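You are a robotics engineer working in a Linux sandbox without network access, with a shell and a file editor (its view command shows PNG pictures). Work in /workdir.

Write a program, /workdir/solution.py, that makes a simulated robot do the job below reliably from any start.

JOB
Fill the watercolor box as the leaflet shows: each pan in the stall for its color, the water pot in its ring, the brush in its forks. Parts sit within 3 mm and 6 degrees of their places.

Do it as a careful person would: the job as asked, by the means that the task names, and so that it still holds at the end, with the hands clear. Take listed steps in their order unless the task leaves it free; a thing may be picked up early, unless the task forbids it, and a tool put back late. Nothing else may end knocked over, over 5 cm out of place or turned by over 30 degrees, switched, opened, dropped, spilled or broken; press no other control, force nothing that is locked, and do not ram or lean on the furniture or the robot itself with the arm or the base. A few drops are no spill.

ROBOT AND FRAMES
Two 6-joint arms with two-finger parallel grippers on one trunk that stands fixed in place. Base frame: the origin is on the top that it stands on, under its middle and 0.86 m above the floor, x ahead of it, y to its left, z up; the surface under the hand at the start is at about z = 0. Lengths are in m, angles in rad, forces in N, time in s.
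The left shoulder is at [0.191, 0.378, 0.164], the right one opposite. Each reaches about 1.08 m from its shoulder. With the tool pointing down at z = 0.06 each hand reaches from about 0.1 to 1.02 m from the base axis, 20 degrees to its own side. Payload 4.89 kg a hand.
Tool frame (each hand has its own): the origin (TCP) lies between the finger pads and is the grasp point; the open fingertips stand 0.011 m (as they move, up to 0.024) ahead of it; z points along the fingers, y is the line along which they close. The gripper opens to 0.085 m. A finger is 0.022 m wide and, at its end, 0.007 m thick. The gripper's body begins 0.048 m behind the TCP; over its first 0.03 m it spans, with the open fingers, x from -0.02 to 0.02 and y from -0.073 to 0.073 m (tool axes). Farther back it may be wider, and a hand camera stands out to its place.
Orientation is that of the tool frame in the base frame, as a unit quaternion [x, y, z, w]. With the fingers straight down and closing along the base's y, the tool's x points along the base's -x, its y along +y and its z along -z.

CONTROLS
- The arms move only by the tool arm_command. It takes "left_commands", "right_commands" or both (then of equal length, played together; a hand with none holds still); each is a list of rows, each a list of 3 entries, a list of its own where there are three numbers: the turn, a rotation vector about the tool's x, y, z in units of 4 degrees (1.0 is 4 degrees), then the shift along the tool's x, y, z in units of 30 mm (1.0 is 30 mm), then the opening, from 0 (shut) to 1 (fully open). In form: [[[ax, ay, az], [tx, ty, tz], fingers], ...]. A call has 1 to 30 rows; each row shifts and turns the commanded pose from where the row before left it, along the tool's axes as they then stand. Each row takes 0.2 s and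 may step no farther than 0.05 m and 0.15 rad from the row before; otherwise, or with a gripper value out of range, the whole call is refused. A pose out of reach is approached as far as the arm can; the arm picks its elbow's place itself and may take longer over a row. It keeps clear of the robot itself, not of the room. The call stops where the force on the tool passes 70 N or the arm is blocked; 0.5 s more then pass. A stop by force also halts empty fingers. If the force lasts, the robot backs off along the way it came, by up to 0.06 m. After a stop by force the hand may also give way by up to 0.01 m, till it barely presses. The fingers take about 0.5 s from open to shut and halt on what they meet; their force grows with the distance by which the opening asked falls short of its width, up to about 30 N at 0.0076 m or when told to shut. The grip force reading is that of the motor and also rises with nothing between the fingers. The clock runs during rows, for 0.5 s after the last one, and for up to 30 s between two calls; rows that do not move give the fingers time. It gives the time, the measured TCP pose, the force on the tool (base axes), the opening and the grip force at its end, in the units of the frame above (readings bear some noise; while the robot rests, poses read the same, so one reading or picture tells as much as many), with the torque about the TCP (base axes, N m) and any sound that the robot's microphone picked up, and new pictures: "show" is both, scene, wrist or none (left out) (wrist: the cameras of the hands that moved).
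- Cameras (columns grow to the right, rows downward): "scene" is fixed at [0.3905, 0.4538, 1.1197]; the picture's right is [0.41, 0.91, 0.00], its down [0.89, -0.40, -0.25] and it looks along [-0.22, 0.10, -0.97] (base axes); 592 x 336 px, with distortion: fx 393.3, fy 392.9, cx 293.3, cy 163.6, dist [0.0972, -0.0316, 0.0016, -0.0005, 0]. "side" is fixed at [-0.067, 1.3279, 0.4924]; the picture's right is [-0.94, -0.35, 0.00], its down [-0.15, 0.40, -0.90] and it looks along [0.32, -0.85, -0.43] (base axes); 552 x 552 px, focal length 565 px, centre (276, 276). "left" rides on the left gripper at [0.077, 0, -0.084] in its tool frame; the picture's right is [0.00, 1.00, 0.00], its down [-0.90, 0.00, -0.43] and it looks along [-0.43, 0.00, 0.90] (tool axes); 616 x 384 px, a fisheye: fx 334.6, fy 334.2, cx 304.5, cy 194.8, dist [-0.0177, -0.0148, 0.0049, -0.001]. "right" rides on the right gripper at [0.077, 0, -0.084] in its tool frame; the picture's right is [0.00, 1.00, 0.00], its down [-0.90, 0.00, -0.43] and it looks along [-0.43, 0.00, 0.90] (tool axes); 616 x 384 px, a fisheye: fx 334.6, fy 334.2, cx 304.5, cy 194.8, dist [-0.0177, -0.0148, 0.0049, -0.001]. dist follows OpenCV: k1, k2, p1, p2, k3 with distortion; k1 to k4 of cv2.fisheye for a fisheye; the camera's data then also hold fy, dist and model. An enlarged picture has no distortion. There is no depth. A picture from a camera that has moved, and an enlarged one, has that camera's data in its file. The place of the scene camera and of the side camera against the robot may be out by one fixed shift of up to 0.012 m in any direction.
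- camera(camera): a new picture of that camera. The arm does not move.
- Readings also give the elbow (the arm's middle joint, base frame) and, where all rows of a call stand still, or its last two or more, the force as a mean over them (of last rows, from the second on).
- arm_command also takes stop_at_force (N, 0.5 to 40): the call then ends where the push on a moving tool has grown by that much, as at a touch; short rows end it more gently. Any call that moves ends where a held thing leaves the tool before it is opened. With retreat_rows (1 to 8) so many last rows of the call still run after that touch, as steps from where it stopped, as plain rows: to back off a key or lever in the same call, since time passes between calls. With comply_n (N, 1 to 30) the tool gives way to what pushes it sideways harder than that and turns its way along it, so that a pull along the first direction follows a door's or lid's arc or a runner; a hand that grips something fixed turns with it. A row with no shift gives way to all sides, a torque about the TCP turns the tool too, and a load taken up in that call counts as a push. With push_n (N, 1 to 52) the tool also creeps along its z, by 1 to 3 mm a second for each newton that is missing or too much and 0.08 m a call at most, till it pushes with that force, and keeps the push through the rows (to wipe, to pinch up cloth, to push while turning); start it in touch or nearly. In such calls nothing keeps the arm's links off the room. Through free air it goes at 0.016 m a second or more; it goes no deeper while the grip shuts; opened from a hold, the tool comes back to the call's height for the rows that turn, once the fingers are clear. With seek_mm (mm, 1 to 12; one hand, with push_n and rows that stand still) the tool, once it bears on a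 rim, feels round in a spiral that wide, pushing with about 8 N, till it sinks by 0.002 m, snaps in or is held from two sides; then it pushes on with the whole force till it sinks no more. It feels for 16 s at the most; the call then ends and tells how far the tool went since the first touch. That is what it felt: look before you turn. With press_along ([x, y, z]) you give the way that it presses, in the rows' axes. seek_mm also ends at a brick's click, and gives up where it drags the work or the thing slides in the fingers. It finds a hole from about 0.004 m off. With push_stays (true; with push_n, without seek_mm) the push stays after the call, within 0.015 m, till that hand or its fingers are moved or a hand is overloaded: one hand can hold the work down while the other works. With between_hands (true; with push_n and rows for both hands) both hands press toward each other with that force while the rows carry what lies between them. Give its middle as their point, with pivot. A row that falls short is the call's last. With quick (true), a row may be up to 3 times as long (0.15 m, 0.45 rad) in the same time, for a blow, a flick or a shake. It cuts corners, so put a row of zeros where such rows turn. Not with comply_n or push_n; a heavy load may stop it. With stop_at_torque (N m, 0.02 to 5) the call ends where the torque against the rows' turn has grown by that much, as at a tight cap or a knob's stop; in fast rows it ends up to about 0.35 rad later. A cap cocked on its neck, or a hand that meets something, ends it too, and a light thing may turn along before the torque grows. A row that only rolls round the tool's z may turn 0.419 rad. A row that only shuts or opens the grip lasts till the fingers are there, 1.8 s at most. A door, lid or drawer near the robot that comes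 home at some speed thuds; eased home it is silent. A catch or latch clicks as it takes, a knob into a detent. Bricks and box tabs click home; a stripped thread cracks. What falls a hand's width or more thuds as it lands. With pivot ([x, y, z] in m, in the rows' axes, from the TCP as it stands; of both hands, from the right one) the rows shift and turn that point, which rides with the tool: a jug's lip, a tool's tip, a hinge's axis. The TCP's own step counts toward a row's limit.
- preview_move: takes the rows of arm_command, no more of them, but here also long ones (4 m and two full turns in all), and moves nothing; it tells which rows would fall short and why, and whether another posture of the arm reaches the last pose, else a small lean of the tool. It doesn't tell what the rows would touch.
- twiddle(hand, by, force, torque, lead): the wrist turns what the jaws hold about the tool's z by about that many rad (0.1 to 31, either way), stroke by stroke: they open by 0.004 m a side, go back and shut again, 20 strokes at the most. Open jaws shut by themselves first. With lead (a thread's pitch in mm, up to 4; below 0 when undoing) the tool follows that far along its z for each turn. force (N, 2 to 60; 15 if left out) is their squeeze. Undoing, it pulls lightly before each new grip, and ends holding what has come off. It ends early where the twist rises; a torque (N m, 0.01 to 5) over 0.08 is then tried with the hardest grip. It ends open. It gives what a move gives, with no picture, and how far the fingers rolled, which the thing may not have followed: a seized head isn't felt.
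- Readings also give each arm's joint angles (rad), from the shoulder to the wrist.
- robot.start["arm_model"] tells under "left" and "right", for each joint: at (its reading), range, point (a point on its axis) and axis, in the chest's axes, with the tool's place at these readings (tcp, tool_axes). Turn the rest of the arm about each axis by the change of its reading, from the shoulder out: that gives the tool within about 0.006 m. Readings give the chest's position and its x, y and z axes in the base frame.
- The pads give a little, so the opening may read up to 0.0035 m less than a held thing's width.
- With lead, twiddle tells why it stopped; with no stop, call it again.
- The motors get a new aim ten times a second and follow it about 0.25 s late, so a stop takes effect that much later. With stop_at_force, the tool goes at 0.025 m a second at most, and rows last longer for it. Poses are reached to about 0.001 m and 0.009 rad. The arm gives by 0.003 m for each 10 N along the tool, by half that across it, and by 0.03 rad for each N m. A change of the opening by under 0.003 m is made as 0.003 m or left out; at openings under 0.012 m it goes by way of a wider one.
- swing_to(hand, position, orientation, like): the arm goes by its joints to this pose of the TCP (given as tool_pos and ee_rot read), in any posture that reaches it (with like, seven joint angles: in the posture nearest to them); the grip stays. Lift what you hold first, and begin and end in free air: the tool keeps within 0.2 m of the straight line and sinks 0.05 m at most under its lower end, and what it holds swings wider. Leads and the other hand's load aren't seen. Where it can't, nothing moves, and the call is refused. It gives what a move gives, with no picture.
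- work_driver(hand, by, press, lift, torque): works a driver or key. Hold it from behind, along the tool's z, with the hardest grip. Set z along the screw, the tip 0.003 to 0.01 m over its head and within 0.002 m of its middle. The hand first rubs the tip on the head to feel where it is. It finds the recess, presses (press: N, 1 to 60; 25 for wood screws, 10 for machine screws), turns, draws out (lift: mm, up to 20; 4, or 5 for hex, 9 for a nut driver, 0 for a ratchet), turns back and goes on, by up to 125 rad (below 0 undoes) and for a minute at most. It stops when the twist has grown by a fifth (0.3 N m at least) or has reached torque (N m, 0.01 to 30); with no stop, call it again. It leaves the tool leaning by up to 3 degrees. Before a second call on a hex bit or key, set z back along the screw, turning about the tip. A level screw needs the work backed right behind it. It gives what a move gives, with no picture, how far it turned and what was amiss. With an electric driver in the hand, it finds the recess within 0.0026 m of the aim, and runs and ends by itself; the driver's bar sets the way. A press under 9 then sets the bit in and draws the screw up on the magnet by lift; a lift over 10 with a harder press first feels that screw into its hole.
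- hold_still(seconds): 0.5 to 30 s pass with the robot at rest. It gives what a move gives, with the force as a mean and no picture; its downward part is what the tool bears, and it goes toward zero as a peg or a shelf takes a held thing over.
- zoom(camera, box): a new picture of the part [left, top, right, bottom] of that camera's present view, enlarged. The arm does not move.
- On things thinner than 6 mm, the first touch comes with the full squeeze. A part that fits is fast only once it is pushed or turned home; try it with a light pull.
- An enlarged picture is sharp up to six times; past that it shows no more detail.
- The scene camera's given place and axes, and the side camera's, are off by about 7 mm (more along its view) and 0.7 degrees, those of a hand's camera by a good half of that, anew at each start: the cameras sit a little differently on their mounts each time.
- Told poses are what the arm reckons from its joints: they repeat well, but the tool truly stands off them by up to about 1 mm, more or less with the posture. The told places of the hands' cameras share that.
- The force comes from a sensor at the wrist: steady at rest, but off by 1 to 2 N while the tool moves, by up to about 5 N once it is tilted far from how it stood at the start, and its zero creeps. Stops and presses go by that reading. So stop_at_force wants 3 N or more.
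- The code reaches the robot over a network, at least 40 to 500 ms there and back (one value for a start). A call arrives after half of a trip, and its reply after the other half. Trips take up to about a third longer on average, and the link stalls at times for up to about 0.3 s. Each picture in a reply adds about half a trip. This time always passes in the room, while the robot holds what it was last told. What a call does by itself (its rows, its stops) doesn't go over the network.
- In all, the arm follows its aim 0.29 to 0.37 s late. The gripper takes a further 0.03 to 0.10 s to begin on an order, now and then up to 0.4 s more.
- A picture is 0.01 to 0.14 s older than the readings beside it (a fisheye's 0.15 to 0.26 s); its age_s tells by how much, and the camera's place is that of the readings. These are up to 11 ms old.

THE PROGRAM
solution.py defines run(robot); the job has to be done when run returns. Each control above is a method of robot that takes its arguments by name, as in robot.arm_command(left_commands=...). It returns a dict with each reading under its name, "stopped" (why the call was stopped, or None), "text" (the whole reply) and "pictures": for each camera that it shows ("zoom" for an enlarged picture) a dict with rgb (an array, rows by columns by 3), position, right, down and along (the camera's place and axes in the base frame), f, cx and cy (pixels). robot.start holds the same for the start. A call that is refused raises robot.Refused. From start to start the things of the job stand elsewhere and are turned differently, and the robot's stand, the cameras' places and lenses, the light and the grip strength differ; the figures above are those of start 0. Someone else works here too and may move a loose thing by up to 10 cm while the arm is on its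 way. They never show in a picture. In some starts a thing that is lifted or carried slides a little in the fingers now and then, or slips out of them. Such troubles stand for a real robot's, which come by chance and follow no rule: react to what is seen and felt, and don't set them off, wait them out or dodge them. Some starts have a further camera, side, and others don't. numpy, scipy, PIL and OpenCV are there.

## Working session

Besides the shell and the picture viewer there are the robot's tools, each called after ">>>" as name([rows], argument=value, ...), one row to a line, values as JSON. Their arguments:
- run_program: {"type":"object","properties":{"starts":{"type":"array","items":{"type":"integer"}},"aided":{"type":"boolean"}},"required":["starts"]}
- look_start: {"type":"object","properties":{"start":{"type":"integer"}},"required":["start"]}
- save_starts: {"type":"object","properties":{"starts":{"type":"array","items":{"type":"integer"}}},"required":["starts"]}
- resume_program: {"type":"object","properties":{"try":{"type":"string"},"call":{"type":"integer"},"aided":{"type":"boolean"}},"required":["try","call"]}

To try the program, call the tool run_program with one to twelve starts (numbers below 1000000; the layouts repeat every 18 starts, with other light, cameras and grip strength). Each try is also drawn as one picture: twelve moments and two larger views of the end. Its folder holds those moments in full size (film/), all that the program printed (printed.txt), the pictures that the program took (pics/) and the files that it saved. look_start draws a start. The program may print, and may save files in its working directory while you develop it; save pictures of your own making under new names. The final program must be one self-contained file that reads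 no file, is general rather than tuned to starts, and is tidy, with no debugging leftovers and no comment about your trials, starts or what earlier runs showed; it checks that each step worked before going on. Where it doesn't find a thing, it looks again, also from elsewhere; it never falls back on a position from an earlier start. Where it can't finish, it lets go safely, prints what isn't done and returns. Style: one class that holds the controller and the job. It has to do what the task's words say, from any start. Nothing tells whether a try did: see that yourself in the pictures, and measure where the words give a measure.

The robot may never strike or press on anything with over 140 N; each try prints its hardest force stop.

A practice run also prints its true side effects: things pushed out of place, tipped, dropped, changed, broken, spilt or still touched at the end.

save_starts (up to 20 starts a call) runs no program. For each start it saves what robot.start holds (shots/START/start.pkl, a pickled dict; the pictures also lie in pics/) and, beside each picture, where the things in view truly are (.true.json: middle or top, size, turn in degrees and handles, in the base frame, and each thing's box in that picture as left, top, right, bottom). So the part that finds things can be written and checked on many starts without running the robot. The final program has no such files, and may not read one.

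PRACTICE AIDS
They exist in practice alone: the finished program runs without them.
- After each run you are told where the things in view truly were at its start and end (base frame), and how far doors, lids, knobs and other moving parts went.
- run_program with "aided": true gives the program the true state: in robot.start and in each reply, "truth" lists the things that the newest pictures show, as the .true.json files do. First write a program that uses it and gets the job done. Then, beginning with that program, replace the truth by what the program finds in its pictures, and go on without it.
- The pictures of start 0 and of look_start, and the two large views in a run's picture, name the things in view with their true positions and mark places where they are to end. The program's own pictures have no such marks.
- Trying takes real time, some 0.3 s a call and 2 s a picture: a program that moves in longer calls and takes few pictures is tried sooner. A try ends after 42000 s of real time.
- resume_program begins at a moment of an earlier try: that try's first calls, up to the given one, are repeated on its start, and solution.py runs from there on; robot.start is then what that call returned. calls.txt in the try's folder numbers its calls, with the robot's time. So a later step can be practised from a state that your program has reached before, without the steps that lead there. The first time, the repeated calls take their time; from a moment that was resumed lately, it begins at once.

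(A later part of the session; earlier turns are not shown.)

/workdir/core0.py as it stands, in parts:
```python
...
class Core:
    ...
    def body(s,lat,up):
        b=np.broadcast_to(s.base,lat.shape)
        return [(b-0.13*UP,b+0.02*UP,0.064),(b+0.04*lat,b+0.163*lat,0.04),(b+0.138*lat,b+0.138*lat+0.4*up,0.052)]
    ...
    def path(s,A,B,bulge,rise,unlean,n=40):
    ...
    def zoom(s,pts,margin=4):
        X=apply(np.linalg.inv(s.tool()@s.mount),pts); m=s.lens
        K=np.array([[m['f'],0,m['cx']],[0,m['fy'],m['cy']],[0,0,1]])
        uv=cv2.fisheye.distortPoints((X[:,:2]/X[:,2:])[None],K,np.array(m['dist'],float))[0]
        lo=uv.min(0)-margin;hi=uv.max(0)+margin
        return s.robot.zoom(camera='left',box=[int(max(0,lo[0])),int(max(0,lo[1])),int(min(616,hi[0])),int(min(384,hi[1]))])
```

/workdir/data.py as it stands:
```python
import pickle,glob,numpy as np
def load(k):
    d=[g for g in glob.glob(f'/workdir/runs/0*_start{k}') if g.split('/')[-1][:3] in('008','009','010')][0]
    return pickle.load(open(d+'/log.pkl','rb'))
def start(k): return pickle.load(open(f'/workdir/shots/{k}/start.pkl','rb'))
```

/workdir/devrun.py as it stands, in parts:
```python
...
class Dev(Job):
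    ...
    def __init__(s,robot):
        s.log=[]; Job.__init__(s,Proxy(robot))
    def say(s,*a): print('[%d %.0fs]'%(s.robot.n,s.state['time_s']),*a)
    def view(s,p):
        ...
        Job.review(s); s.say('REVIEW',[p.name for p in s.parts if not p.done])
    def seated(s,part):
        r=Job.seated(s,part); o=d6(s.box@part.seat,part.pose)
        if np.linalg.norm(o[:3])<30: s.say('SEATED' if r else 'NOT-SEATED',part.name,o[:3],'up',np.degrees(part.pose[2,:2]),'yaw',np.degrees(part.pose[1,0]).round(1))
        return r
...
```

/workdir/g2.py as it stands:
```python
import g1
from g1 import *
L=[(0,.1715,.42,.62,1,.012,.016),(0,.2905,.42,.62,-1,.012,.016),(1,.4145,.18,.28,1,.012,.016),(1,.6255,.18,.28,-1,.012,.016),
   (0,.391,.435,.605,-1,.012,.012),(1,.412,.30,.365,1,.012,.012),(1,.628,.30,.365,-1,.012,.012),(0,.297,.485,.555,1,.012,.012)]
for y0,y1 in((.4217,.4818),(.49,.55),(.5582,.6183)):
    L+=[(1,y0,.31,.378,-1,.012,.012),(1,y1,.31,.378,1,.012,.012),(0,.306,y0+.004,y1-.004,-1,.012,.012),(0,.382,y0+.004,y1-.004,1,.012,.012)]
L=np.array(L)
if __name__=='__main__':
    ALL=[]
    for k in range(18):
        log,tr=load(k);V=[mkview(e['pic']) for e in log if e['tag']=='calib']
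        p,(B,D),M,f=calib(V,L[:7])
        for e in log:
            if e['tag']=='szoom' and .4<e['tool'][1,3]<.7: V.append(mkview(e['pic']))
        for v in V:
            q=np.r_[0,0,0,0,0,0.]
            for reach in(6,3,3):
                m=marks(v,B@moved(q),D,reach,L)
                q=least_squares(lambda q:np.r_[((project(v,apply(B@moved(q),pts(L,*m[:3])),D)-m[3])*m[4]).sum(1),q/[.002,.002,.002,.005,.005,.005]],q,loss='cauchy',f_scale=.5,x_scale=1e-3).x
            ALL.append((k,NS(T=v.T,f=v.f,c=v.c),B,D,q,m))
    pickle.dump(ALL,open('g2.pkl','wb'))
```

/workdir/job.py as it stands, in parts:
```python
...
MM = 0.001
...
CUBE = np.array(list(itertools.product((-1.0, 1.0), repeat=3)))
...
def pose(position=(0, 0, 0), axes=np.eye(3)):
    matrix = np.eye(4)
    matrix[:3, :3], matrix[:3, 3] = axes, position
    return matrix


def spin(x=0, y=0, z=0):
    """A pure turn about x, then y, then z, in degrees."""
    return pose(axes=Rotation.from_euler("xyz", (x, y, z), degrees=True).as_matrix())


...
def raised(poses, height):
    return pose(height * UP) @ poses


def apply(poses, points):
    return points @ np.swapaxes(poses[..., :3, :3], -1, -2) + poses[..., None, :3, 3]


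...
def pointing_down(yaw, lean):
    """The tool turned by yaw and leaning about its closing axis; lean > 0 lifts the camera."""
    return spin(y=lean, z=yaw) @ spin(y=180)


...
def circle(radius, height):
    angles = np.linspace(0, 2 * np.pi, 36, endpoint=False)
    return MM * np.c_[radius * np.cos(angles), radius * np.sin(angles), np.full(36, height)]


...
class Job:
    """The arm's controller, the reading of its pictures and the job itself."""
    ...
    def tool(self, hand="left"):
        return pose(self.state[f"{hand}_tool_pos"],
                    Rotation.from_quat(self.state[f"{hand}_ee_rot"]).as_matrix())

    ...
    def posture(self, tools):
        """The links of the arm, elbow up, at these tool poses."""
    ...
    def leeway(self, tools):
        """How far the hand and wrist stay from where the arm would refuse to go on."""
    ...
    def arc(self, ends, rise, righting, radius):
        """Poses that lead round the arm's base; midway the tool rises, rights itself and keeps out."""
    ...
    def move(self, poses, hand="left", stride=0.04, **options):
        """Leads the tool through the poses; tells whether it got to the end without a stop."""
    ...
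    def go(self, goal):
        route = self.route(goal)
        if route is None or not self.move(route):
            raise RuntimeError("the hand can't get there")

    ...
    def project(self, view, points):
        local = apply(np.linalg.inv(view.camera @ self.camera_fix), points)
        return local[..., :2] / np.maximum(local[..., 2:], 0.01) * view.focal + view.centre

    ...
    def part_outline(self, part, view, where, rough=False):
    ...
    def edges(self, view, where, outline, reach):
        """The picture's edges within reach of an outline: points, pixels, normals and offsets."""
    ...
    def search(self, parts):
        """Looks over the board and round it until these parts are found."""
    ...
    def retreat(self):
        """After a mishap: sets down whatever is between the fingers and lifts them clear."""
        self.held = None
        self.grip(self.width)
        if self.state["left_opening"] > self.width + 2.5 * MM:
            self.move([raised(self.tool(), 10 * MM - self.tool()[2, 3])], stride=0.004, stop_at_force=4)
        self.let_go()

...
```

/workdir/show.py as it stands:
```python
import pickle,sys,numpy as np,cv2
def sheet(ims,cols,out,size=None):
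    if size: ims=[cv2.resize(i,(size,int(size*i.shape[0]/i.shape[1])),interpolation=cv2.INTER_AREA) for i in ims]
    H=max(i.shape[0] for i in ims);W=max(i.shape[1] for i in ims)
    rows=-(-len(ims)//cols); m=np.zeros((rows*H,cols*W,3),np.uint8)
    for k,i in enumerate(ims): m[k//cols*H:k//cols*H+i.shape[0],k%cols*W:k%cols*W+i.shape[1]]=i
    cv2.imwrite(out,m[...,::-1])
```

```bash
cd /workdir && python - <<'EOF'
s=open('devrun.py').read()
s=s.replace("def say(s,*a): print('[%d %.0fs]'%(s.robot.n,s.state['time_s']),*a)","def say(s,*a): print('[%d %.0fs]'%(s.robot.n,s.state['time_s']),*a,file=s.out,flush=True)")
s=s.replace("s.log=[]; Job","s.out=open('dev.txt','w'); s.log=[]; Job")
s=s.replace("    def seated(s","    def retreat(s):\n        s.say('MISHAP',sys.exc_info()[1]); Job.retreat(s)\n    def seated(s")
open('devrun.py','w').write(s)
EOF
for k in 14 6 17 9; do echo == $k; grep -v -E 'fit (<genexpr>|level|review|pick|place)|  grip|  move|  box|detect|spot|^\[.*\] SEATED' runs/013_start$k/printed.txt | grep -v -E 'PLAN.*direct' | cut -c1-230 | head -40; done
```

```text
== 14
[17 33s] BOX [230.26 520.43  11.72] [-0.   0.  -0.2] fix [-0.9  1.6  7.9 -0.2  0.4  0.2] [-0.02 -0.04]
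pink pan: it isn't where it was
[130 273s] PLAN yellow pan STAGE 24 6.0 [0.01 0.38 0.3  1.72] [-178.   10.] [150.  10.]
[179 377s]   MOVE-SHORT place [-0.2  0.4  1.8 -0.1  0.1 -0. ] F [3.9, 1.3, 0.8] open 0.0242 stopped in row 7 (left hand): the force on the tool changed by as much as was asked; the commanded pose now lies on the row's line, as far
[312 636s]   MOVE-SHORT inspect [ -3.7  33.7  16.7 -19.2  -1.9   1.8] F [1.2, 0.9, 1.7] open 0.0121  ([-0.993, -0.942, 0.0, 2.623, 1.731, 1.663, -2.365], array([-80.,  25.]), array([243.46, 457.75, 118.64]), ["left hand out of rea
[314 637s]   MOVE-SHORT inspect [ 1.2 20.1 -0.  -4.5  1.   1.6] F [0.9, 0.9, 1.6] open 0.0121  ([-0.993, -0.942, 0.0, 2.623, 1.731, 1.663, -2.367], array([-80.,  10.]), array([238.67, 471.36, 135.32]), ["left hand out of reach, ap
[317 639s] REVIEW []
The box is filled.
END [] 1183s real, 87s cpu
== 6
[17 34s] BOX [232.26 519.71  12.09] [-0.  -0.  -0.1] fix [ 3.1 -0.7 -7.1  0.2 -0.2  0.1] [ 0.1  -0.13]
purple pan: it isn't where it was
[179 394s] NOT-SEATED black pan [ 1.2 -1.4  3.2] up [-1.72  3.04] yaw 0.6
[190 414s]   MOVE-SHORT place [ 0.5  0.1  2.3  0.2 -0.1 -0.2] F [-0.3, 0.5, 0.9] open 0.0243 stopped in row 6 (left hand): the force on the tool changed by as much as was asked; the commanded pose now lies on the row's line, as fa
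[196 424s] NOT-SEATED black pan [ 0.7 -1.3  2.7] up [-1.95  0.7 ] yaw 0.8
[207 445s]   MOVE-SHORT place [-0.4 -0.1  0.6  0.1  0.2 -0.1] F [-1.0, 0.8, 1.9] open 0.0239 stopped in row 7 (left hand): the force on the tool changed by as much as was asked; the commanded pose now lies on the row's line, as fa
[213 454s] NOT-SEATED black pan [ 0.6 -0.6  2.7] up [-2.78 -7.13] yaw 0.7
[224 475s]   MOVE-SHORT place [ 1.   0.1  4.  -0.  -0.  -0.1] F [0.3, 2.1, 2.0] open 0.0243 stopped in row 6 (left hand): the force on the tool changed by as much as was asked; the commanded pose now lies on the row's line, as far
[230 484s] NOT-SEATED black pan [-1.8  0.3  9. ] up [-15.47  -0.81] yaw 0.6
[241 506s]   MOVE-SHORT place [-0.3  0.2  9.3  0.1  0.   0.4] F [-0.1, 1.3, 1.2] open 0.0239 stopped in row 2 (left hand): the force on the tool changed by as much as was asked; the commanded pose now lies on the row's line, as fa
[247 515s] NOT-SEATED black pan [-0.3  0.7 10.9] up [-5.54  6.27] yaw 0.1
black pan: it isn't held as it should be
[259 538s] NOT-SEATED black pan [-1.5  2.4 -0.1] up [-0.01 -0.  ] yaw 0.1
[270 560s]   MOVE-SHORT place [ 0.   0.2  4.4  0.1 -0.1  0. ] F [0.4, 1.3, 1.6] open 0.0239 stopped in row 5 (left hand): the force on the tool changed by as much as was asked; the commanded pose now lies on the row's line, as far
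[276 570s] NOT-SEATED black pan [-0.5  1.5  1.6] up [ 0.29 -9.43] yaw 0.1
[287 590s]   MOVE-SHORT place [ 0.1  0.4  2.   0.1  0.2 -0.2] F [-0.1, 1.7, 2.9] open 0.0249 stopped in row 6 (left hand): the force on the tool changed by as much as was asked; the commanded pose now lies on the row's line, as fa
[414 838s]   MOVE-SHORT inspect [ -4.   33.9  16.7 -19.3  -2.1   1.7] F [0.1, 0.1, 0.4] open 0.0127  ([-0.993, -0.939, 0.0, 2.62, 1.733, 1.66, -2.368], array([-80.,  25.]), array([245.25, 457.87, 119.35]), ["left hand out of reach
[415 838s] NOT-SEATED brush [ 0.4 -1.   3.6] up [ 0.   -2.74] yaw 0.7
brush: it isn't held as it should be
[426 856s]   MOVE-SHORT inspect [ -3.1  28.8  14.2 -16.2  -1.1   1.6] F [0.4, 0.6, 0.7] open 0.004  ([-0.89, -0.923, 0.0, 2.628, 1.78, 1.71, -2.272], array([-80.,  25.]), array([245.94, 457.7 , 121.93]), ["left hand out of reach, 
[427 856s] NOT-SEATED brush [ 0.2 -1.5 -7.6] up [-0.   -0.66] yaw 0.6
brush: there is no way to take it
[430 862s]   MOVE-SHORT let_go [ -1.   -0.2 -25.9   0.    0.    0. ] F [0.3, 0.6, 0.5] open 0.008  ([-0.892, -0.93, 0.0, 2.606, 1.751, 1.709, -2.274], array([-79.,   9.]), array([244.04, 486.73, 171.18]), ["left hand out of reach,
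[431 863s]   MOVE-SHORT inspect [ 2.   5.  19.5 -1.5  1.7  1.3] F [0.6, 0.3, 0.8] open 0.008  ([-0.892, -0.929, 0.0, 2.609, 1.754, 1.709, -2.274], array([-80.,  10.]), array([240.91, 481.41, 124.66]), ["left hand out of reach, app
[434 865s] NOT-SEATED brush [ 0.1 -1.2 -4.6] up [0.   2.53] yaw 0.6
brush: there is no way to take it
[440 875s]   MOVE-SHORT inspect [ -2.9  28.9  14.6 -16.5  -1.1   1.6] F [0.4, 0.5, 1.4] open 0.0108  ([-0.894, -0.916, 0.0, 2.653, 1.806, 1.709, -2.276], array([-80.,  25.]), array([245.13, 457.07, 110.99]), ["left hand out of rea
[442 877s]   MOVE-SHORT inspect [  1.8  14.6 -10.1  -1.8   1.8   1.3] F [0.3, 0.6, 1.1] open 0.0108  ([-0.895, -0.918, 0.0, 2.653, 1.805, 1.707, -2.278], array([-80.,  10.]), array([240.48, 471.38, 135.7 ]), ["left hand out of rea
[445 880s] REVIEW ['black pan']
[449 888s] NOT-SEATED black pan [ 1.6 -0.7  3.4] up [-3.06 -3.13] yaw 1.1
black pan: there is no way to take it
[456 903s] NOT-SEATED black pan [ 1.7 -0.9  3.6] up [-3.11 -4.19] yaw 1.0
black pan: there is no way to take it
[467 924s] REVIEW []
The box is filled.
END [] 1701s real, 110s cpu
== 17
[17 32s] BOX [231.07 520.83  11.93] [ 0.  -0.   0.2] fix [ 4.   3.2  4.8 -0.5 -0.3 -0. ] [ 0.11 -0.15]
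[113 244s] PLAN yellow pan STAGE 24 6.0 [0.01 0.31 0.61 1.69] [-86.   9.] [ 90. -10.]
[151 318s] PLAN black pan STAGE 36 6.0 [0.39 0.57 0.47 1.99] [-180.   14.] [-180.   40.]
[263 526s]   MOVE-SHORT place [-0.2  0.3  0.7  0.1 -0.   0. ] F [0.8, -2.9, -0.1] open 0.0359 stopped in row 7 (left hand): the force on the tool changed by as much as was asked; the commanded pose now lies on the row's line, as f
[310 621s]   MOVE-SHORT inspect [ -3.4  32.1  15.5 -18.2  -1.8   1.7] F [-0.7, 0.2, -1.0] open 0.0118  ([-0.967, -0.934, 0.0, 2.628, 1.754, 1.677, -2.342], array([-80.,  25.]), array([244.39, 459.6 , 118.88]), ["left hand out of r
[312 623s]   MOVE-SHORT inspect [ 1.1 19.4 -1.1 -3.5  1.1  1.5] F [-0.5, 0.3, -0.8] open 0.0118  ([-0.969, -0.935, 0.0, 2.628, 1.754, 1.676, -2.344], array([-80.,  10.]), array([239.81, 472.39, 135.53]), ["left hand out of reach, 
[315 625s] REVIEW []
The box is filled.
END [] 1180s real, 78s cpu
== 9
[17 33s] BOX [230.01 519.78  12.39] [-0.   0.  -0.1] fix [ 0.8 -2.1  1.6 -0.3 -0.3  0.1] [ 0.02 -0.08]
pink pan: it isn't where it was
[99 210s]   MOVE-SHORT place [-0.3  0.   3.  -0.1 -0.1 -0. ] F [0.0, -0.1, 1.0] open 0.0361 stopped in row 7 (left hand): the force on the tool changed by as much as was asked; the commanded pose now lies on the row's line, as far
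[130 263s] PLAN yellow pan STAGE 24 6.0 [0.5  1.99 0.61 1.61] [-149.   29.] [120.  45.]
[143 300s]   MOVE-SHORT place [-0.2  0.   0.7  0.   0.1  0. ] F [-1.2, -1.0, 1.7] open 0.024 stopped in row 8 (left hand): the force on the tool changed by as much as was asked; the commanded pose now lies on the row's line, as fa
[170 350s] PLAN black pan STAGE 36 6.0 [0.   0.27 0.39 1.89] [-37.  30.] [-0. 30.]
[283 564s]   MOVE-SHORT place [-0.2 -0.   1.4 -0.2  0.1  0.2] F [0.0, 0.3, 0.2] open 0.0361 stopped in row 8 (left hand): the force on the tool changed by as much as was asked; the commanded pose now lies on the row's line, as far
[304 617s]   MOVE-SHORT place [ 0.3 -0.1  6.6  0.  -0.1  0.2] F [1.5, 1.3, 2.2] open 0.0363 stopped in row 4 (left hand): the force on the tool changed by as much as was asked; the commanded pose now lies on the row's line, as far
[330 661s]   MOVE-SHORT inspect [ -4.   35.   17.7 -19.9  -2.2   1.8] F [0.9, 0.7, -0.2] open 0.0121  ([-1.023, -0.951, 0.0, 2.616, 1.709, 1.651, -2.396], array([-80.,  25.]), array([242.64, 457.36, 119.6 ]), ["left hand out of re
[332 662s]   MOVE-SHORT inspect [ 0.5 21.9  1.2 -5.3  0.6  1.6] F [0.9, 0.4, 0.1] open 0.0121  ([-1.025, -0.951, 0.0, 2.616, 1.709, 1.651, -2.396], array([-80.,  10.]), array([238.1 , 470.45, 135.99]), ["left hand out of reach, ap
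[335 664s] REVIEW []
The box is filled.
END [] 1248s real, 89s cpu
```

```bash
cd /workdir && f(){ grep -v 'fit review' runs/013_start$1/printed.txt | awk -v a=$2 -v b=$3 '{n=substr($1,2)+0} (n>=a&&n<=b)||(p&&$0!~/^\[/){print;p=1;next}{p=0}' | cut -c1-150; echo; }; f 14 69 101; f 9 69 105; f 9 293 312; f 6 26 45
```

```text
[71 169s]   fit <genexpr> [69, 71] 0.99 [134.6 718.4  11.6] [-0.1 -1.  -0.2 -2.7  1.1  0.7]
[71 169s]   fit <genexpr> [69, 71] 0.99 [134.6 718.4  11.6] [-0.1 -1.  -0.2 -2.6  1.1  0.7]
[71 169s]   fit level [69, 71] 0.99 [134.6 718.4  11.6] [-0.   0.  -0.1 -0.  -0.   0. ]
[71 169s] PLAN pink pan direct 36 6.0 [0.66 1.32 1.09 0.  ] [  1. -30.] [90. 60.]
[73 173s]   fit pick [73] 0.00 [134.6 718.4  11.6] [0. 0. 0. 0. 0. 0.]
pink pan: it isn't where it was
[74 174s]   grip 48.0 -> 48.0 0.1 [-0.7, -0.4, 1.4]
[75 176s]   grip 51.4 -> 51.9 0.0 [-0.7, -0.4, 1.4]
[80 184s]   fit <genexpr> [78, 80] 0.00 [134.6 718.4  11.6] [0. 0. 0. 0. 0. 0.]
[80 184s]   fit <genexpr> [78, 80] 0.00 [134.6 718.4  11.6] [0. 0. 0. 0. 0. 0.]
[84 191s]   detect pink pan [82, 84] 0.90 [ 93. 775.  12.] up 0.06
[88 198s]   fit <genexpr> [86, 88] 0.96 [ 93.3 775.1  12. ] [ 0.4 -0.2 -0.5 -0.  -2.7 -0.2]
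[88 198s]   fit <genexpr> [86, 88] 0.96 [ 93.3 775.1  12. ] [ 0.4 -0.2 -0.5 -0.  -2.7 -0.2]
[88 198s]   fit level [86, 88] 0.97 [ 93.4 775.   11.9] [ 0.1 -0.1  0.1  0.   0.1 -0.1]
[88 198s] PLAN pink pan direct 36 6.0 [0.66 1.21 1.24 0.  ] [  3. -30.] [90. 60.]
[90 201s]   fit pick [90] 1.00 [ 93.3 774.7  12.1] [-0.1 -0.3  0.2  0.1  1.3 -0.1]
[92 206s]   move pick [ 0.4  0.1 -0.2  0.1  0.2  0.3] F [-0.4, -1.2, 1.6] open 0.048  
[93 208s]   grip 28.0 -> 35.9 34.8 [-0.7, -1.0, 2.3]
[96 215s]   fit place [96] 0.59 [259.7 519.9  56.6] [-0.7  0.5 -0.6  1.5 -0.  -0. ]
[97 215s]   box [97] 1.00 [0.3 0.5 0.  0.  0.  0. ]
[98 218s]   move place [ 0.   0.4 -0.9  0.3 -0.1  0.2] F [4.8, -1.0, 0.0] open 0.0359  
[99 220s]   move place [ 0.3  0.5 -0.3 -0.3  0.1 -0.3] F [5.0, -0.4, 0.0] open 0.0359  
[100 222s]   grip 39.3 -> 40.2 0.1 [5.0, -0.3, 0.3]

[71 165s]   fit <genexpr> [69, 71] 0.92 [301.3 668.9  15.8] [ 0.3 -0.7 -2.3 -9.1  1.6 -0.1]
[71 165s]   fit <genexpr> [69, 71] 0.88 [301.4 669.   15.7] [ 0.3 -0.6 -2.4 -8.1  1.3 -0.1]
[71 165s]   fit level [69, 71] 0.91 [301.2 668.9  16.1] [-0.1 -0.  -0.3 -0.   0.   0.1]
[71 165s] PLAN pink pan direct 36 6.0 [0.15 0.27 0.36 0.  ] [51. 20.] [90. 20.]
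[73 169s]   fit pick [73] 0.00 [301.2 668.9  16.1] [0. 0. 0. 0. 0. 0.]
pink pan: it isn't where it was
[74 171s]   grip 48.0 -> 48.0 0.0 [0.8, -0.1, 1.8]
[75 172s]   grip 51.4 -> 51.3 0.1 [0.7, 0.0, 1.7]
[80 179s]   fit <genexpr> [78, 80] 0.00 [301.2 668.9  16.1] [0. 0. 0. 0. 0. 0.]
[80 179s]   fit <genexpr> [78, 80] 0.00 [301.2 668.9  16.1] [0. 0. 0. 0. 0. 0.]
[84 184s]   detect pink pan [82, 84] 0.74 [318. 753.  18.] up 1.00
[88 190s]   fit <genexpr> [86, 88] 0.99 [317.7 752.8  16.6] [ 0.1 -0.2 -0.9 -1.6 -2.4 -1.1]
[88 190s]   fit <genexpr> [86, 88] 0.99 [317.7 752.8  16.6] [ 0.1 -0.2 -0.9 -1.6 -2.4 -1.1]
[88 190s]   fit level [86, 88] 0.99 [317.7 752.8  16.6] [ 0.   0.   0.2 -0.   0.  -0. ]
[88 190s] PLAN pink pan direct 36 6.0 [0.15 0.18 0.29 0.  ] [53. 20.] [90. 20.]
[90 194s]   fit pick [90] 0.85 [318.2 753.1  16.7] [ 0.5  0.2  0.1 -0.1  0.1  0.1]
[92 199s]   move pick [ 0.5 -1.3  0.5 -0.2  0.3 -0.1] F [0.4, 0.3, 1.5] open 0.048  
[93 200s]   grip 28.0 -> 36.1 18.7 [0.3, 0.5, 1.6]
[96 205s]   fit place [96] 0.47 [261.6 520.   57. ] [ 0.3  0.9  0.1 -0.2  0.1 -0. ]
[97 205s]   box [97] 0.97 [ 0.1  0.6  0.2 -0.   0.  -0. ]
[98 208s]   move place [-0.3  0.1  0.1 -0.1 -0.1 -0. ] F [0.2, 0.2, 1.1] open 0.0361  
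[99 210s]   MOVE-SHORT place [-0.3  0.   3.  -0.1 -0.1 -0. ] F [0.0, -0.1, 1.0] open 0.0361 stopped in row 7 (left hand): the force on the tool change
[100 212s]   grip 39.5 -> 39.2 0.1 [0.1, -0.1, 1.2]
[105 219s]   fit <genexpr> [103, 105] 0.89 [261.1 519.4  20.3] [ 0.3 -0.3 -4.7 -1.  -0.  -0.1]
[105 219s]   fit <genexpr> [103, 105] 0.80 [260.8 519.4  20.9] [-0.  -0.3 -4.2 -0.7  3.4  0. ]
[105 219s]   fit level [103, 105] 0.87 [261.1 519.5  20.3] [-0.   0.1 -0.  -0.  -0.   0. ]
[105 219s] SEATED pink pan [-0.  -0.2 -0. ] up [-0.    0.01] yaw 0.2

[293 577s]   fit <genexpr> [291, 293] 0.83 [387.3 774.7  26.1] [ 0.  -0.2  0.  -0.1 -1.8 -4.5]
[293 577s]   fit <genexpr> [291, 293] 0.84 [387.3 774.7  26.1] [ 0.  -0.2  0.  -0.1 -1.8 -5.5]
[293 577s]   fit level [291, 293] 0.84 [387.3 774.8  25.8] [-0.   0.2  0.4 -0.1 -0.1  0.2]
[293 577s] PLAN water pot direct 38 6.0 [0.   0.26 0.3  0.  ] [148.  20.] [30. 20.]
[295 596s]   fit pick [295] 0.97 [386.9 775.2  25.7] [-0.4  0.4 -0.1 -0.   0.1  0. ]
[297 601s]   move pick [ 0.1  0.2  0.5  0.3 -0.1  0.2] F [-0.2, 0.0, -0.1] open 0.0499  
[298 603s]   grip 30.0 -> 36.3 18.8 [-0.7, 0.2, 0.4]
[301 610s]   fit place [301] 0.65 [252.5 444.8  63.9] [ 0.8 -0.2  0.2  1.9 -7.5 -0. ]
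[302 610s]   box [302] 0.96 [ 0.4 -0.1  0.2 -0.  -0.   0.1]
[303 615s]   move place [ 0.  -0.4 -0.1 -0.1 -0.3  0. ] F [1.0, 0.8, 1.4] open 0.0363  
[304 617s]   MOVE-SHORT place [ 0.3 -0.1  6.6  0.  -0.1  0.2] F [1.5, 1.3, 2.2] open 0.0363 stopped in row 4 (left hand): the force on the tool change
[305 618s]   grip 39.7 -> 39.6 0.0 [1.3, 0.7, 1.8]
[310 625s]   fit <genexpr> [308, 310] 0.86 [253.7 444.1  29.9] [-0.7 -0.2 -7.3 -0.5 -0.8  5.9]
[310 625s]   fit <genexpr> [308, 310] 0.71 [252.7 444.2  31.3] [-1.7 -0.2 -6.  -0.6  3.1  0.5]
[310 625s]   fit level [308, 310] 0.89 [253.5 444.2  29.7] [-0.3  0.1  0.4  0.1 -0.   1.7]
[310 625s] SEATED water pot [-0.6 -0.2  0.3] up [-0.04  0.05] yaw -52.8

[29 93s]   detect orange pan [27, 29] 0.45 [360. 281.  18.] up -0.07
[29 93s]   detect yellow pan [27, 29] 0.67 [276. 368.  15.] up 0.99
[33 104s]   detect orange pan [31, 33] 0.51 [236. 758.  17.] up 0.99
[33 104s]   detect yellow pan [31, 33] 0.39 [198. 969.  26.] up 0.05
[37 118s]   fit <genexpr> [35, 37] 1.00 [146.6 799.1  11.5] [-0.1 -0.8  0.2 -0.9  0.6  0.3]
[37 118s]   fit <genexpr> [35, 37] 1.00 [146.6 799.1  11.5] [-0.1 -0.8  0.2 -0.9  0.6  0.3]
[37 118s] PLAN purple pan direct 24 6.0 [0.01 0.84 0.43 0.  ] [80. 25.] [-0. 10.]
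[39 123s]   fit pick [39] 0.01 [146.7 799.1  11.6] [ 0.1 -0.1  0.  -0.  -0.   0.1]
purple pan: it isn't where it was
[40 125s]   grip 36.0 -> 36.5 0.1 [-0.7, -0.9, -1.8]
[41 126s]   grip 39.9 -> 40.5 0.0 [-0.8, -0.7, -1.7]
```

```bash
cd /workdir && cat > rp.py <<'EOF'
"""replay tools: R=Run('013_start6'); J,part,views,e=R.get(n,tag)"""
from dev import *
import glob,json
from devrun import d6,yl
class Run:
    def __init__(s,name):
        s.d='/workdir/runs/'+name; s.name=name; s.log=pickle.load(open(s.d+'/log.pkl','rb'))
        z=[int(l.split()[0]) for l in open(s.d+'/calls.txt') if l.split()[-1]=='zoom']
        s.pic=dict(zip(z,sorted(glob.glob(s.d+'/pics/*zoom.png'))))
        s.J=Job(SimpleNamespace(start=start(0)))
    def view(s,v):
        rgb=cv2.imread(s.pic[v['n']])[...,::-1].astype(np.float32)
        return SimpleNamespace(rgb=cv2.GaussianBlur(rgb,(0,0),1.0),labels=None,**v)
    def load(s,e):
        J=s.J; J.box,J.camera_fix,J.cast=e['box'],e['fix'],e['cast']
        for p,(T,d) in zip(J.parts,e['parts']): p.pose,p.done=T,d
        return J,next((p for p in J.parts if p.name==e['part']),None),[s.view(v) for v in e['views']],e
    def get(s,n,tag=None,part=None):
        return s.load(next(e for e in s.log if e['n']==n and tag in(None,e['tag']) and part in(None,e['part'])))
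def over(J,p,v,T,size=400,pad=1.25):
    u=J.project(v,apply(T@p.kind.body,CUBE));c=(u.max(0)+u.min(0))/2;h=np.ptp(u,axis=0).max()/2*pad
    k=size/(2*h); M=np.array([[k,0,size/2-k*c[0]],[0,k,size/2-k*c[1]]])
    im=cv2.warpAffine(v.rgb,M,(size,size),flags=cv2.INTER_CUBIC); im=(255*(im.clip(0,255)/255)**.7).astype('uint8')
    o=J.part_outline(p,v,T); m=J.edges(v,T,o,.6*MM); f=lambda x:tuple(np.int32((x*k+M[:,2])*16))
    for pts,n,cue in o:
        for x in J.project(v,apply(T,pts)): cv2.circle(im,f(x),22,(255,0,255),-1,cv2.LINE_AA,4)
    for x in m.pixels: cv2.circle(im,f(x),16,(0,255,0),-1,cv2.LINE_AA,4)
    cv2.putText(im,'%d %.2f'%(v.n,m.hits/max(m.tried,1)),(4,16),0,.5,(255,255,0),1)
    return im
EOF
python - <<'EOF'
from rp import *
R=Run('013_start6');Q=Run('013_start9');ims=[]
for r,n,tag,part in((R,179,None,None),(R,449,None,None),(R,463,None,None),(Q,96,None,None),(Q,301,None,None),(R,33,'detect','orange pan'),(R,415,None,None)):
    J,p,V,e=r.get(n,tag,part)
    ims+=[over(J,p,v,e['res'][0]) for v in V]
sheet(ims,4,'viz/a.png')
EOF
```

```text
(no output)
```

View /workdir/viz/a.png

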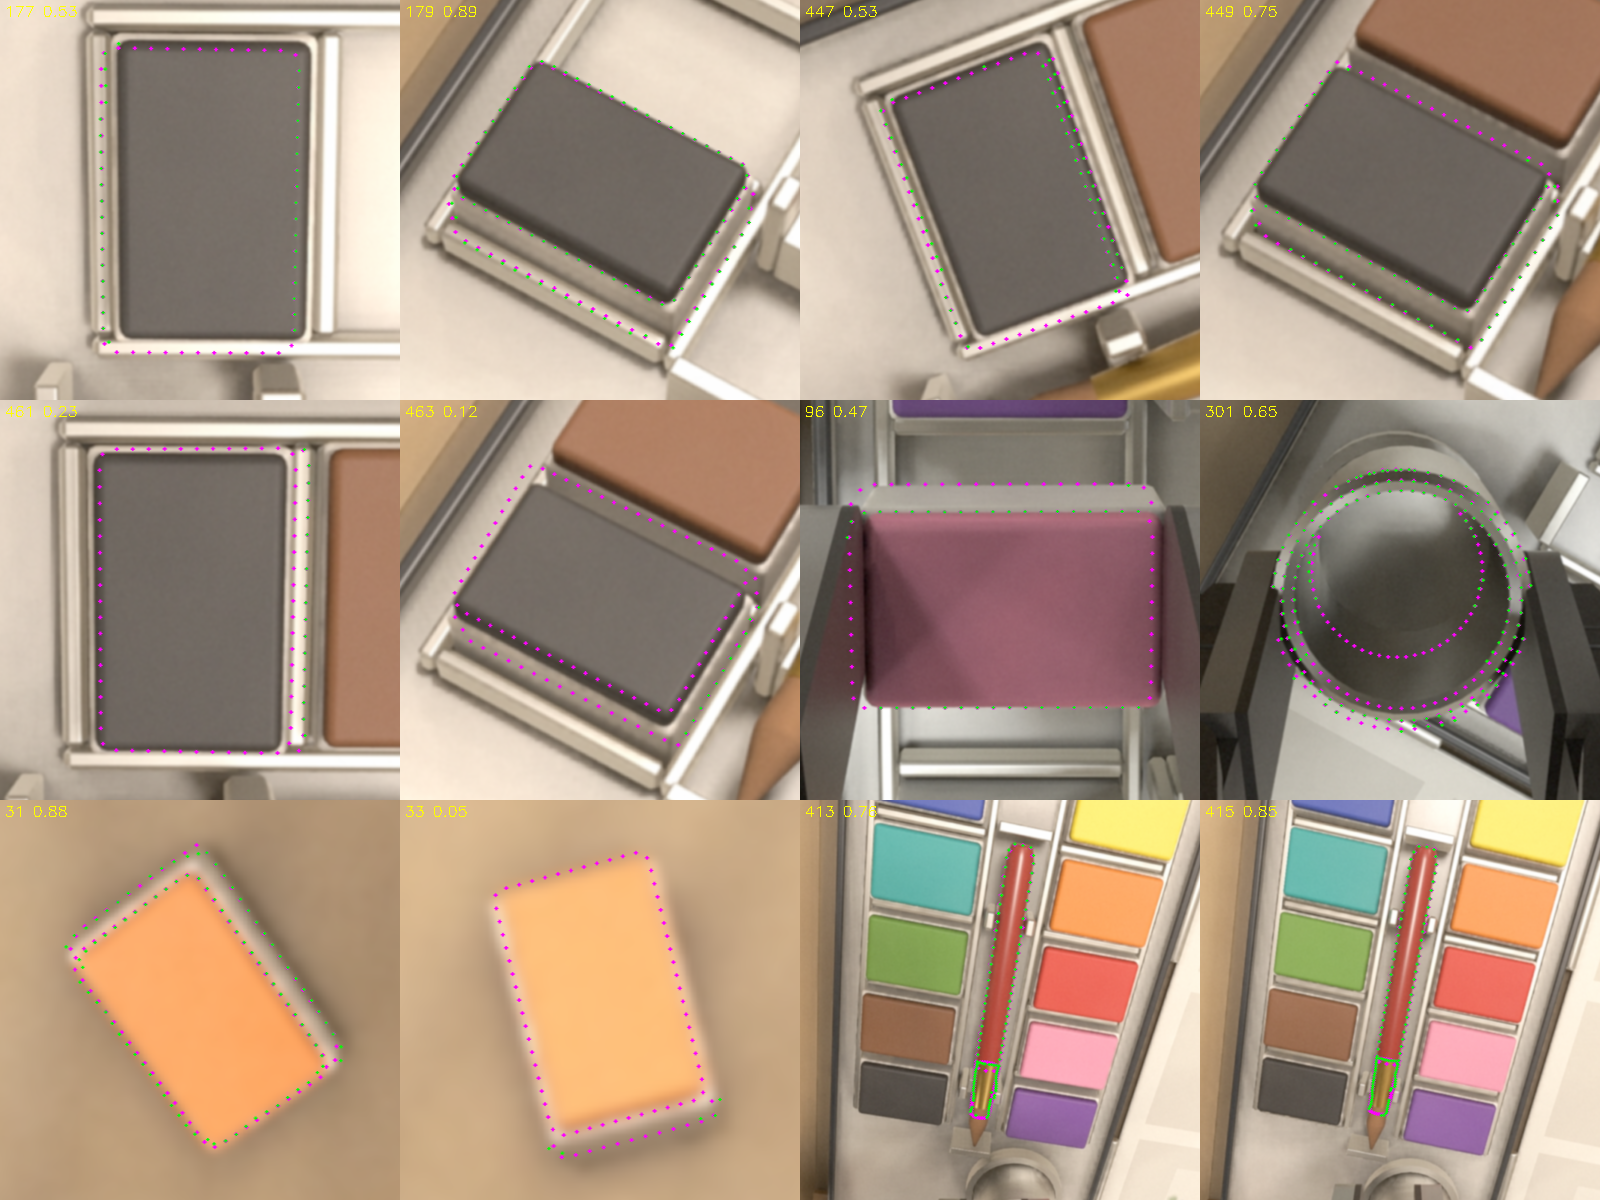

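```bash
cd /workdir
ls runs; ls runs/00[3-7]*/; grep -l preview *.py; head -c 1500 g4.py; python - <<'EOF'
import pickle
s=pickle.load(open('shots/0/start.pkl','rb'))
print(s['arm_model']['left']['point'], s['arm_model']['left']['range'])
EOF
```

```text
002_start1
003_start0
004_start0
005_start0
006_start0
007_start0
008_start14
008_start2
009_start0
009_start1
009_start3
009_start4
009_start5
009_start6
009_start7
009_start8
010_start10
010_start11
010_start12
010_start13
010_start15
010_start16
010_start17
010_start9
011_start0
012_start0
013_start14
013_start17
013_start6
013_start9
runs/003_start0/:
calls.txt
film
film.png
pics
printed.txt
solution.py

runs/004_start0/:
calls.txt
film
film.png
pics
printed.txt
solution.py

runs/005_start0/:
calls.txt
film
film.png
pics
printed.txt
solution.py

runs/006_start0/:
calls.txt
film
film.png
log.pkl
pics
printed.txt
solution.py

runs/007_start0/:
calls.txt
film
film.png
log.pkl
pics
prev.pkl
printed.txt
solution.py
from g2 import *
ALL,Ls=pickle.load(open('g3.pkl','rb'))
Z=(.012,.016,.0175,.02,.024,.03,.032);acc={z:0 for z in Z}
x,y=np.meshgrid(np.arange(.165,.296,.0002),np.arange(.408,.632,.0002),indexing='ij')
for k in range(0,18):
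    log,tr=load(k);V=[mkview(e['pic']) for e in log if e['tag']=='calib']
    for v,(k_,_,B,D,q,m) in zip(V,ALL[9*k:]):
        for z in Z:
            im=np.log(8+sample(v.grey,project(v,apply(B@moved(q),np.stack([x-.28,y-.52,z+0*x],-1)),D)))
            acc[z]=acc[z]+np.sqrt(np.hypot(*np.gradient(cv2.GaussianBlur(im,(0,0),1))))/126
pickle.dump(acc,open('g4.pkl','wb'))
from show import sheet
sheet([np.dstack([np.clip(acc[z]*1300,0,255).astype('uint8')]*3) for z in(.0175,.02,.03,.032)],2,'viz/a.png',900)
[[0.06, 0.42, 0.0], [0.1914, 0.3779, 0.0], [0.1914, 0.3779, 0.0], [0.0805, 0.461, 0.4226], [0.1993, 0.8319, 0.378], [0.3202, 0.7931, 0.378], [0.3508, 0.8883, 0.2779]] [[-2.96706, 2.96706], [-1.65806, 1.95477], [0.0, 0.0], [0.03491, 2.86234], [-1.15192, 4.76475], [-2.96706, 2.96706], [-3.05433, 3.05433]]
```

```bash
cd /workdir && cat > solution.py <<'EOF'
import sys,pickle
sys.path.insert(0,'/workdir')
from job import *
def run(robot):
    J=Job(robot); J.box=pose((.23065,.52,.012))
    R=J.tool('right'); J.move([raised(R,.06),pose((.36,-.2,.344),R[:3,:3])],'right')
    J.go(pose((.33,.5,.3))@pointing_down(0,15))
    rng=np.random.default_rng(1);out=[]
    T=np.array([pose((rng.uniform(.02,.48),rng.uniform(.08,.92),rng.choice([rng.uniform(.02,.07),rng.uniform(.07,.35)])))@pointing_down(rng.uniform(-180,180),rng.uniform(-35,60))@spin(x=rng.normal(0,8)) for _ in range(12000)])
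    lw=J.leeway(T);A=J.posture(T);el=A.body[2][1]
    near=(np.hypot(el[:,0],el[:,1])<.25)
    pick=np.r_[np.flatnonzero((lw>0)&near)[:500],np.flatnonzero((lw>-.012)&(lw<.012)&~near)[:350],np.flatnonzero((lw>.012)&~near)[:150]]
    for i in pick:
        ends=np.array([J.tool(),T[i]])
        P=max((J.arc(ends,*s) for s in itertools.product((0,.1),(0,1),(0,.32))),key=lambda P:min(0.01,J.leeway(P[:-2]).min()))
        P=P[np.r_[0:49:3,49]];D=np.linalg.inv(P[:-1])@P[1:]
        rows=[[(Rotation.from_matrix(d[:3,:3]).as_rotvec()/np.radians(4)).tolist(),(d[:3,3]/.03).tolist(),1.0] for d in D]
        try: out.append((P,robot.preview_move(left_commands=rows)['text']))
        except robot.Refused as e: pass
    pickle.dump(out,open('prev.pkl','wb'));print(len(out))
EOF
python -c "import solution"
```

```text
(no output)
```

>>> run_program(starts=[0])

```text
start 0: the program ran to its end; ended at 235 s after 1002 calls; force stops 0; side effects: none; picture: runs/014_start0/film.png
truly, at the start (base frame, m): paint pan middle [0.253, 0.667, 0.016], turned 130.0 degrees; paint pan middle [0.352, 0.668, 0.016], turned 97.0 degrees; paint pan middle [0.269, 0.22, 0.016], turned -75.0 degrees; paint pan middle [0.144, 0.762, 0.008], turned -3.0 degrees; paint pan middle [0.328, 0.8, 0.016], turned 77.0 degrees; paint pan middle [0.233, 0.312, 0.016], turned 23.0 degrees; paint pan middle [0.223, 0.803, 0.016], turned 164.0 degrees; paint pan middle [0.177, 0.222, 0.016], turned -161.0 degrees; paint pan middle [0.148, 0.834, 0.013], turned -101.0 degrees; paint pan middle [0.291, 0.346, 0.016], turned -149.0 degrees; water pot middle [0.266, 0.73, 0.025], turned 52.0 degrees; pocket brush middle [0.356, 0.308, 0.013], turned -90.0 degrees; airbrush colour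 cup middle [0.38, 0.91, 0.016], turned 90.0 degrees; glass mulling slab middle [0.52, -0.05, 0.005], turned -90.0 degrees; airbrush colour cup middle [0.38, 0.97, 0.016], turned 90.0 degrees; ink bottle middle [0.767, 0.063, 0.321], turned -89.0 degrees
truly, at the end (base frame, m): paint pan middle [0.253, 0.667, 0.016], turned 130.0 degrees; paint pan middle [0.352, 0.668, 0.016], turned 97.0 degrees; paint pan middle [0.269, 0.22, 0.016], turned -75.0 degrees; paint pan middle [0.144, 0.762, 0.008], turned -3.0 degrees; paint pan middle [0.328, 0.8, 0.016], turned 77.0 degrees; paint pan middle [0.233, 0.312, 0.016], turned 23.0 degrees; paint pan middle [0.223, 0.803, 0.016], turned 164.0 degrees; paint pan middle [0.177, 0.222, 0.016], turned -161.0 degrees; paint pan middle [0.148, 0.834, 0.013], turned -101.0 degrees; paint pan middle [0.291, 0.346, 0.016], turned -149.0 degrees; water pot middle [0.266, 0.73, 0.025], turned 52.0 degrees; pocket brush middle [0.356, 0.308, 0.013], turned -90.0 degrees; watercolor box middle [0.28, 0.52, 0.02], turned -90.0 degrees; watercolor leaflet middle [0.535, 0.554, 0.133], turned -85.0 degrees; watercolor parts board middle [0.28, 0.52, 0.006], turned -90.0 degrees; glass muller middle [0.33, -0.05, 0.05], turned 90.0 degrees
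truly, parts that move: ultrasonic run key slides from 0 (shut) to 4 (open) mm: -0 at the start, -0 to -0 on the way, -0 at the end
1000
```

```bash
cd /workdir && cat > a1.py <<'EOF'
from dev import *
import re,collections
out=pickle.load(open('runs/014_start0/prev.pkl','rb'))
J=Job(SimpleNamespace(start=start(0)))
X=[];Y=[]
for P,t in out:
    m=re.search(r'row (\d+): ([^;]*);',t)
    n=int(m.group(1)) if m else 18
    X+=list(P[max(1,n-3):n]);Y+=['ok']*len(P[max(1,n-3):n])
    if m: X.append(P[n]);Y.append(m.group(2))
X=np.array(X);Y=np.array(Y)
if __name__=='__main__':
    print([t[:330] for P,t in out if 'short' in t][:2])
    lw=J.leeway(X);A=J.posture(X);el=A.body[2][1]
    for y in set(Y): print(y,(Y==y).sum(),(lw[Y==y]>0).sum(),(lw[Y==y]>.005).sum())
    bad=(Y!='ok')&(lw>0)
    print(np.c_[X[bad,:3,3],el[bad],lw[bad]*10,A.roll[bad]][:25])
EOF
python a1.py
```

```text
["left hand would fall short: row 16, 17 (row 16: the arm would meet the robot's body; short by 0.009 m and 0.175 rad; no clear posture reaches the last pose from here; it does with the tool turned by [-0.227, -0.122, 0.035] rad about the base axes)", "left hand would fall short: row 13, 14, 15, 16, 17 (row 13: the arm would meet the robot's body; short by 0.012 m and 0.105 rad; another posture of the arm reaches the last pose)"]
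the arm would meet the other arm 1 1 1
the arm would meet the robot's body 89 20 17
ok 3000 2903 2791
[[ 0.21  0.39  0.34  0.01  0.07  0.39  0.55  0.94]
 [ 0.2   0.6   0.28  0.09  0.06  0.38  0.91 -0.18]
 [ 0.27  0.38  0.26 -0.09  0.09  0.39  0.28  0.68]
 [ 0.22  0.6   0.32  0.06  0.05  0.37  1.11 -2.33]
 [ 0.26  0.44  0.27 -0.01  0.07  0.39  0.43  0.85]
 [ 0.39  0.31  0.27 -0.08  0.1   0.4   1.09  1.58]
 [ 0.04  0.09  0.03  0.02  0.21  0.53  1.82  0.25]
 [ 0.32  0.37  0.25 -0.11  0.1   0.38  0.56  1.59]
 [ 0.2   0.57  0.23 -0.02  0.08  0.4   0.42 -1.76]
 [ 0.14  0.36  0.32 -0.07  0.09  0.39  0.24  2.64]
 [ 0.27  0.5   0.23  0.07  0.06  0.39  0.64 -0.32]
 [ 0.34  0.13  0.24  0.04  0.24  0.55  2.46 -0.34]
 [ 0.37  0.4   0.27 -0.08  0.1   0.4   0.95  1.18]
 [ 0.25  0.49  0.2  -0.03  0.08  0.39  0.38 -1.87]
 [ 0.31  0.43  0.33  0.09  0.06  0.39  0.73 -2.24]
 [ 0.35  0.42  0.31 -0.08  0.1   0.41  1.29  1.96]
 [ 0.23  0.52  0.16  0.18  0.23  0.52  0.    0.32]
 [ 0.42  0.16  0.03  0.38  0.33  0.43  0.04  2.39]
 [ 0.37  0.61  0.07  0.3   0.41  0.52  0.02 -2.64]
 [-0.02  0.11  0.29 -0.08  0.49  0.56  1.96 -0.81]
 [ 0.1   0.17  0.25 -0.08  0.48  0.56  1.13 -0.53]]
```

```bash
cd /workdir && python - <<'EOF'
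from a1 import *
lw=J.leeway(X);A=J.posture(X);el=A.body[2][1]
ok=(Y=='ok')&(el[:,1]<.115)
e=el[ok];print(ok.sum());
for x0 in np.arange(-.14,.2,.03):
    m=(e[:,0]>x0)&(e[:,0]<x0+.03)
    if m.any(): print(round(x0,2),np.round(e[m][np.argsort(e[m][:,1])[:3]]*1000).tolist())
print('lowest z ok',np.round(el[Y=='ok'][np.argsort(el[Y=='ok'][:,2])[:6]]*1000).tolist())
bad=(Y!='ok')&(lw>0)&(el[:,1]<.15)
print(np.round(el[bad][np.argsort(el[bad][:,0])]*1000).tolist())
for i in np.flatnonzero((Y!='ok')&(lw>0.005)&(el[:,1]>.15)):
    print(Y[i],X[i,:3,3],X[i,:3,2],A.wrist[i].round(2).tolist())
m=(Y=='ok')&(X[:,0,3]<.15)&(X[:,1,3]<.2);print(m.sum(),np.round(A.wrist[m].reshape(-1,3)[np.argsort(np.hypot(*A.wrist[m].reshape(-1,3)[:,:2].T))[:6]],2).tolist())
EOF
```

```text
185
-0.14 [[-140.0, 95.0, 347.0], [-139.0, 96.0, 350.0], [-138.0, 100.0, 358.0]]
-0.11 [[-87.0, 104.0, 404.0], [-80.0, 105.0, 410.0], [-93.0, 107.0, 404.0]]
-0.08 [[-59.0, 99.0, 413.0], [-62.0, 101.0, 414.0], [-69.0, 101.0, 411.0]]
-0.05 [[-25.0, 84.0, 406.0], [-21.0, 85.0, 409.0], [-25.0, 86.0, 409.0]]
-0.02 [[-19.0, 80.0, 404.0], [-4.0, 87.0, 418.0], [-11.0, 90.0, 419.0]]
0.01 [[37.0, 60.0, 386.0], [30.0, 64.0, 391.0], [33.0, 69.0, 399.0]]
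0.04 [[53.0, 56.0, 379.0], [47.0, 59.0, 384.0], [44.0, 62.0, 388.0]]
0.07 [[77.0, 69.0, 399.0], [95.0, 69.0, 398.0], [89.0, 72.0, 402.0]]
0.1 [[115.0, 62.0, 382.0], [115.0, 65.0, 388.0], [126.0, 96.0, 428.0]]
0.13 [[147.0, 51.0, 352.0], [138.0, 54.0, 361.0], [151.0, 59.0, 364.0]]
0.16 [[164.0, 81.0, 394.0], [188.0, 84.0, 387.0], [179.0, 85.0, 393.0]]
0.19 [[199.0, 79.0, 373.0], [195.0, 82.0, 380.0], [207.0, 84.0, 374.0]]
lowest z ok [[-324.0, 335.0, 320.0], [-186.0, 113.0, 321.0], [-269.0, 635.0, 322.0], [-189.0, 120.0, 328.0], [-187.0, 119.0, 329.0], [-320.0, 335.0, 330.0]]
[[-111.0, 97.0, 377.0], [-87.0, 94.0, 389.0], [-83.0, 102.0, 403.0], [-75.0, 97.0, 401.0], [-75.0, 100.0, 405.0], [-70.0, 89.0, 393.0], [-33.0, 78.0, 395.0], [-22.0, 77.0, 398.0], [-13.0, 71.0, 392.0], [6.0, 68.0, 392.0], [56.0, 52.0, 373.0], [74.0, 62.0, 389.0], [89.0, 64.0, 390.0], [93.0, 59.0, 383.0]]
the arm would meet the robot's body [0.04 0.09 0.03] [-0.59  0.59 -0.55] [[0.15, 0.0, 0.26], [0.29, 0.07, 0.25], [0.25, 0.05, 0.25]]
the arm would meet the other arm [0.34 0.13 0.24] [-0.1   0.83 -0.55] [[0.31, -0.01, 0.47], [0.42, 0.08, 0.45], [0.39, 0.05, 0.45]]
the arm would meet the robot's body [-0.02  0.11  0.29] [ 0.24  0.41 -0.88] [[-0.08, 0.12, 0.56], [0.07, 0.1, 0.55], [0.02, 0.1, 0.55]]
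the arm would meet the robot's body [0.1  0.17 0.25] [ 0.6   0.55 -0.58] [[-0.05, 0.13, 0.46], [0.1, 0.12, 0.45], [0.05, 0.12, 0.45]]
105 [[0.01, 0.06, 0.47], [0.06, 0.04, 0.46], [0.07, -0.01, 0.25], [0.09, -0.01, 0.26], [0.03, 0.1, 0.56], [-0.02, 0.11, 0.56]]
```

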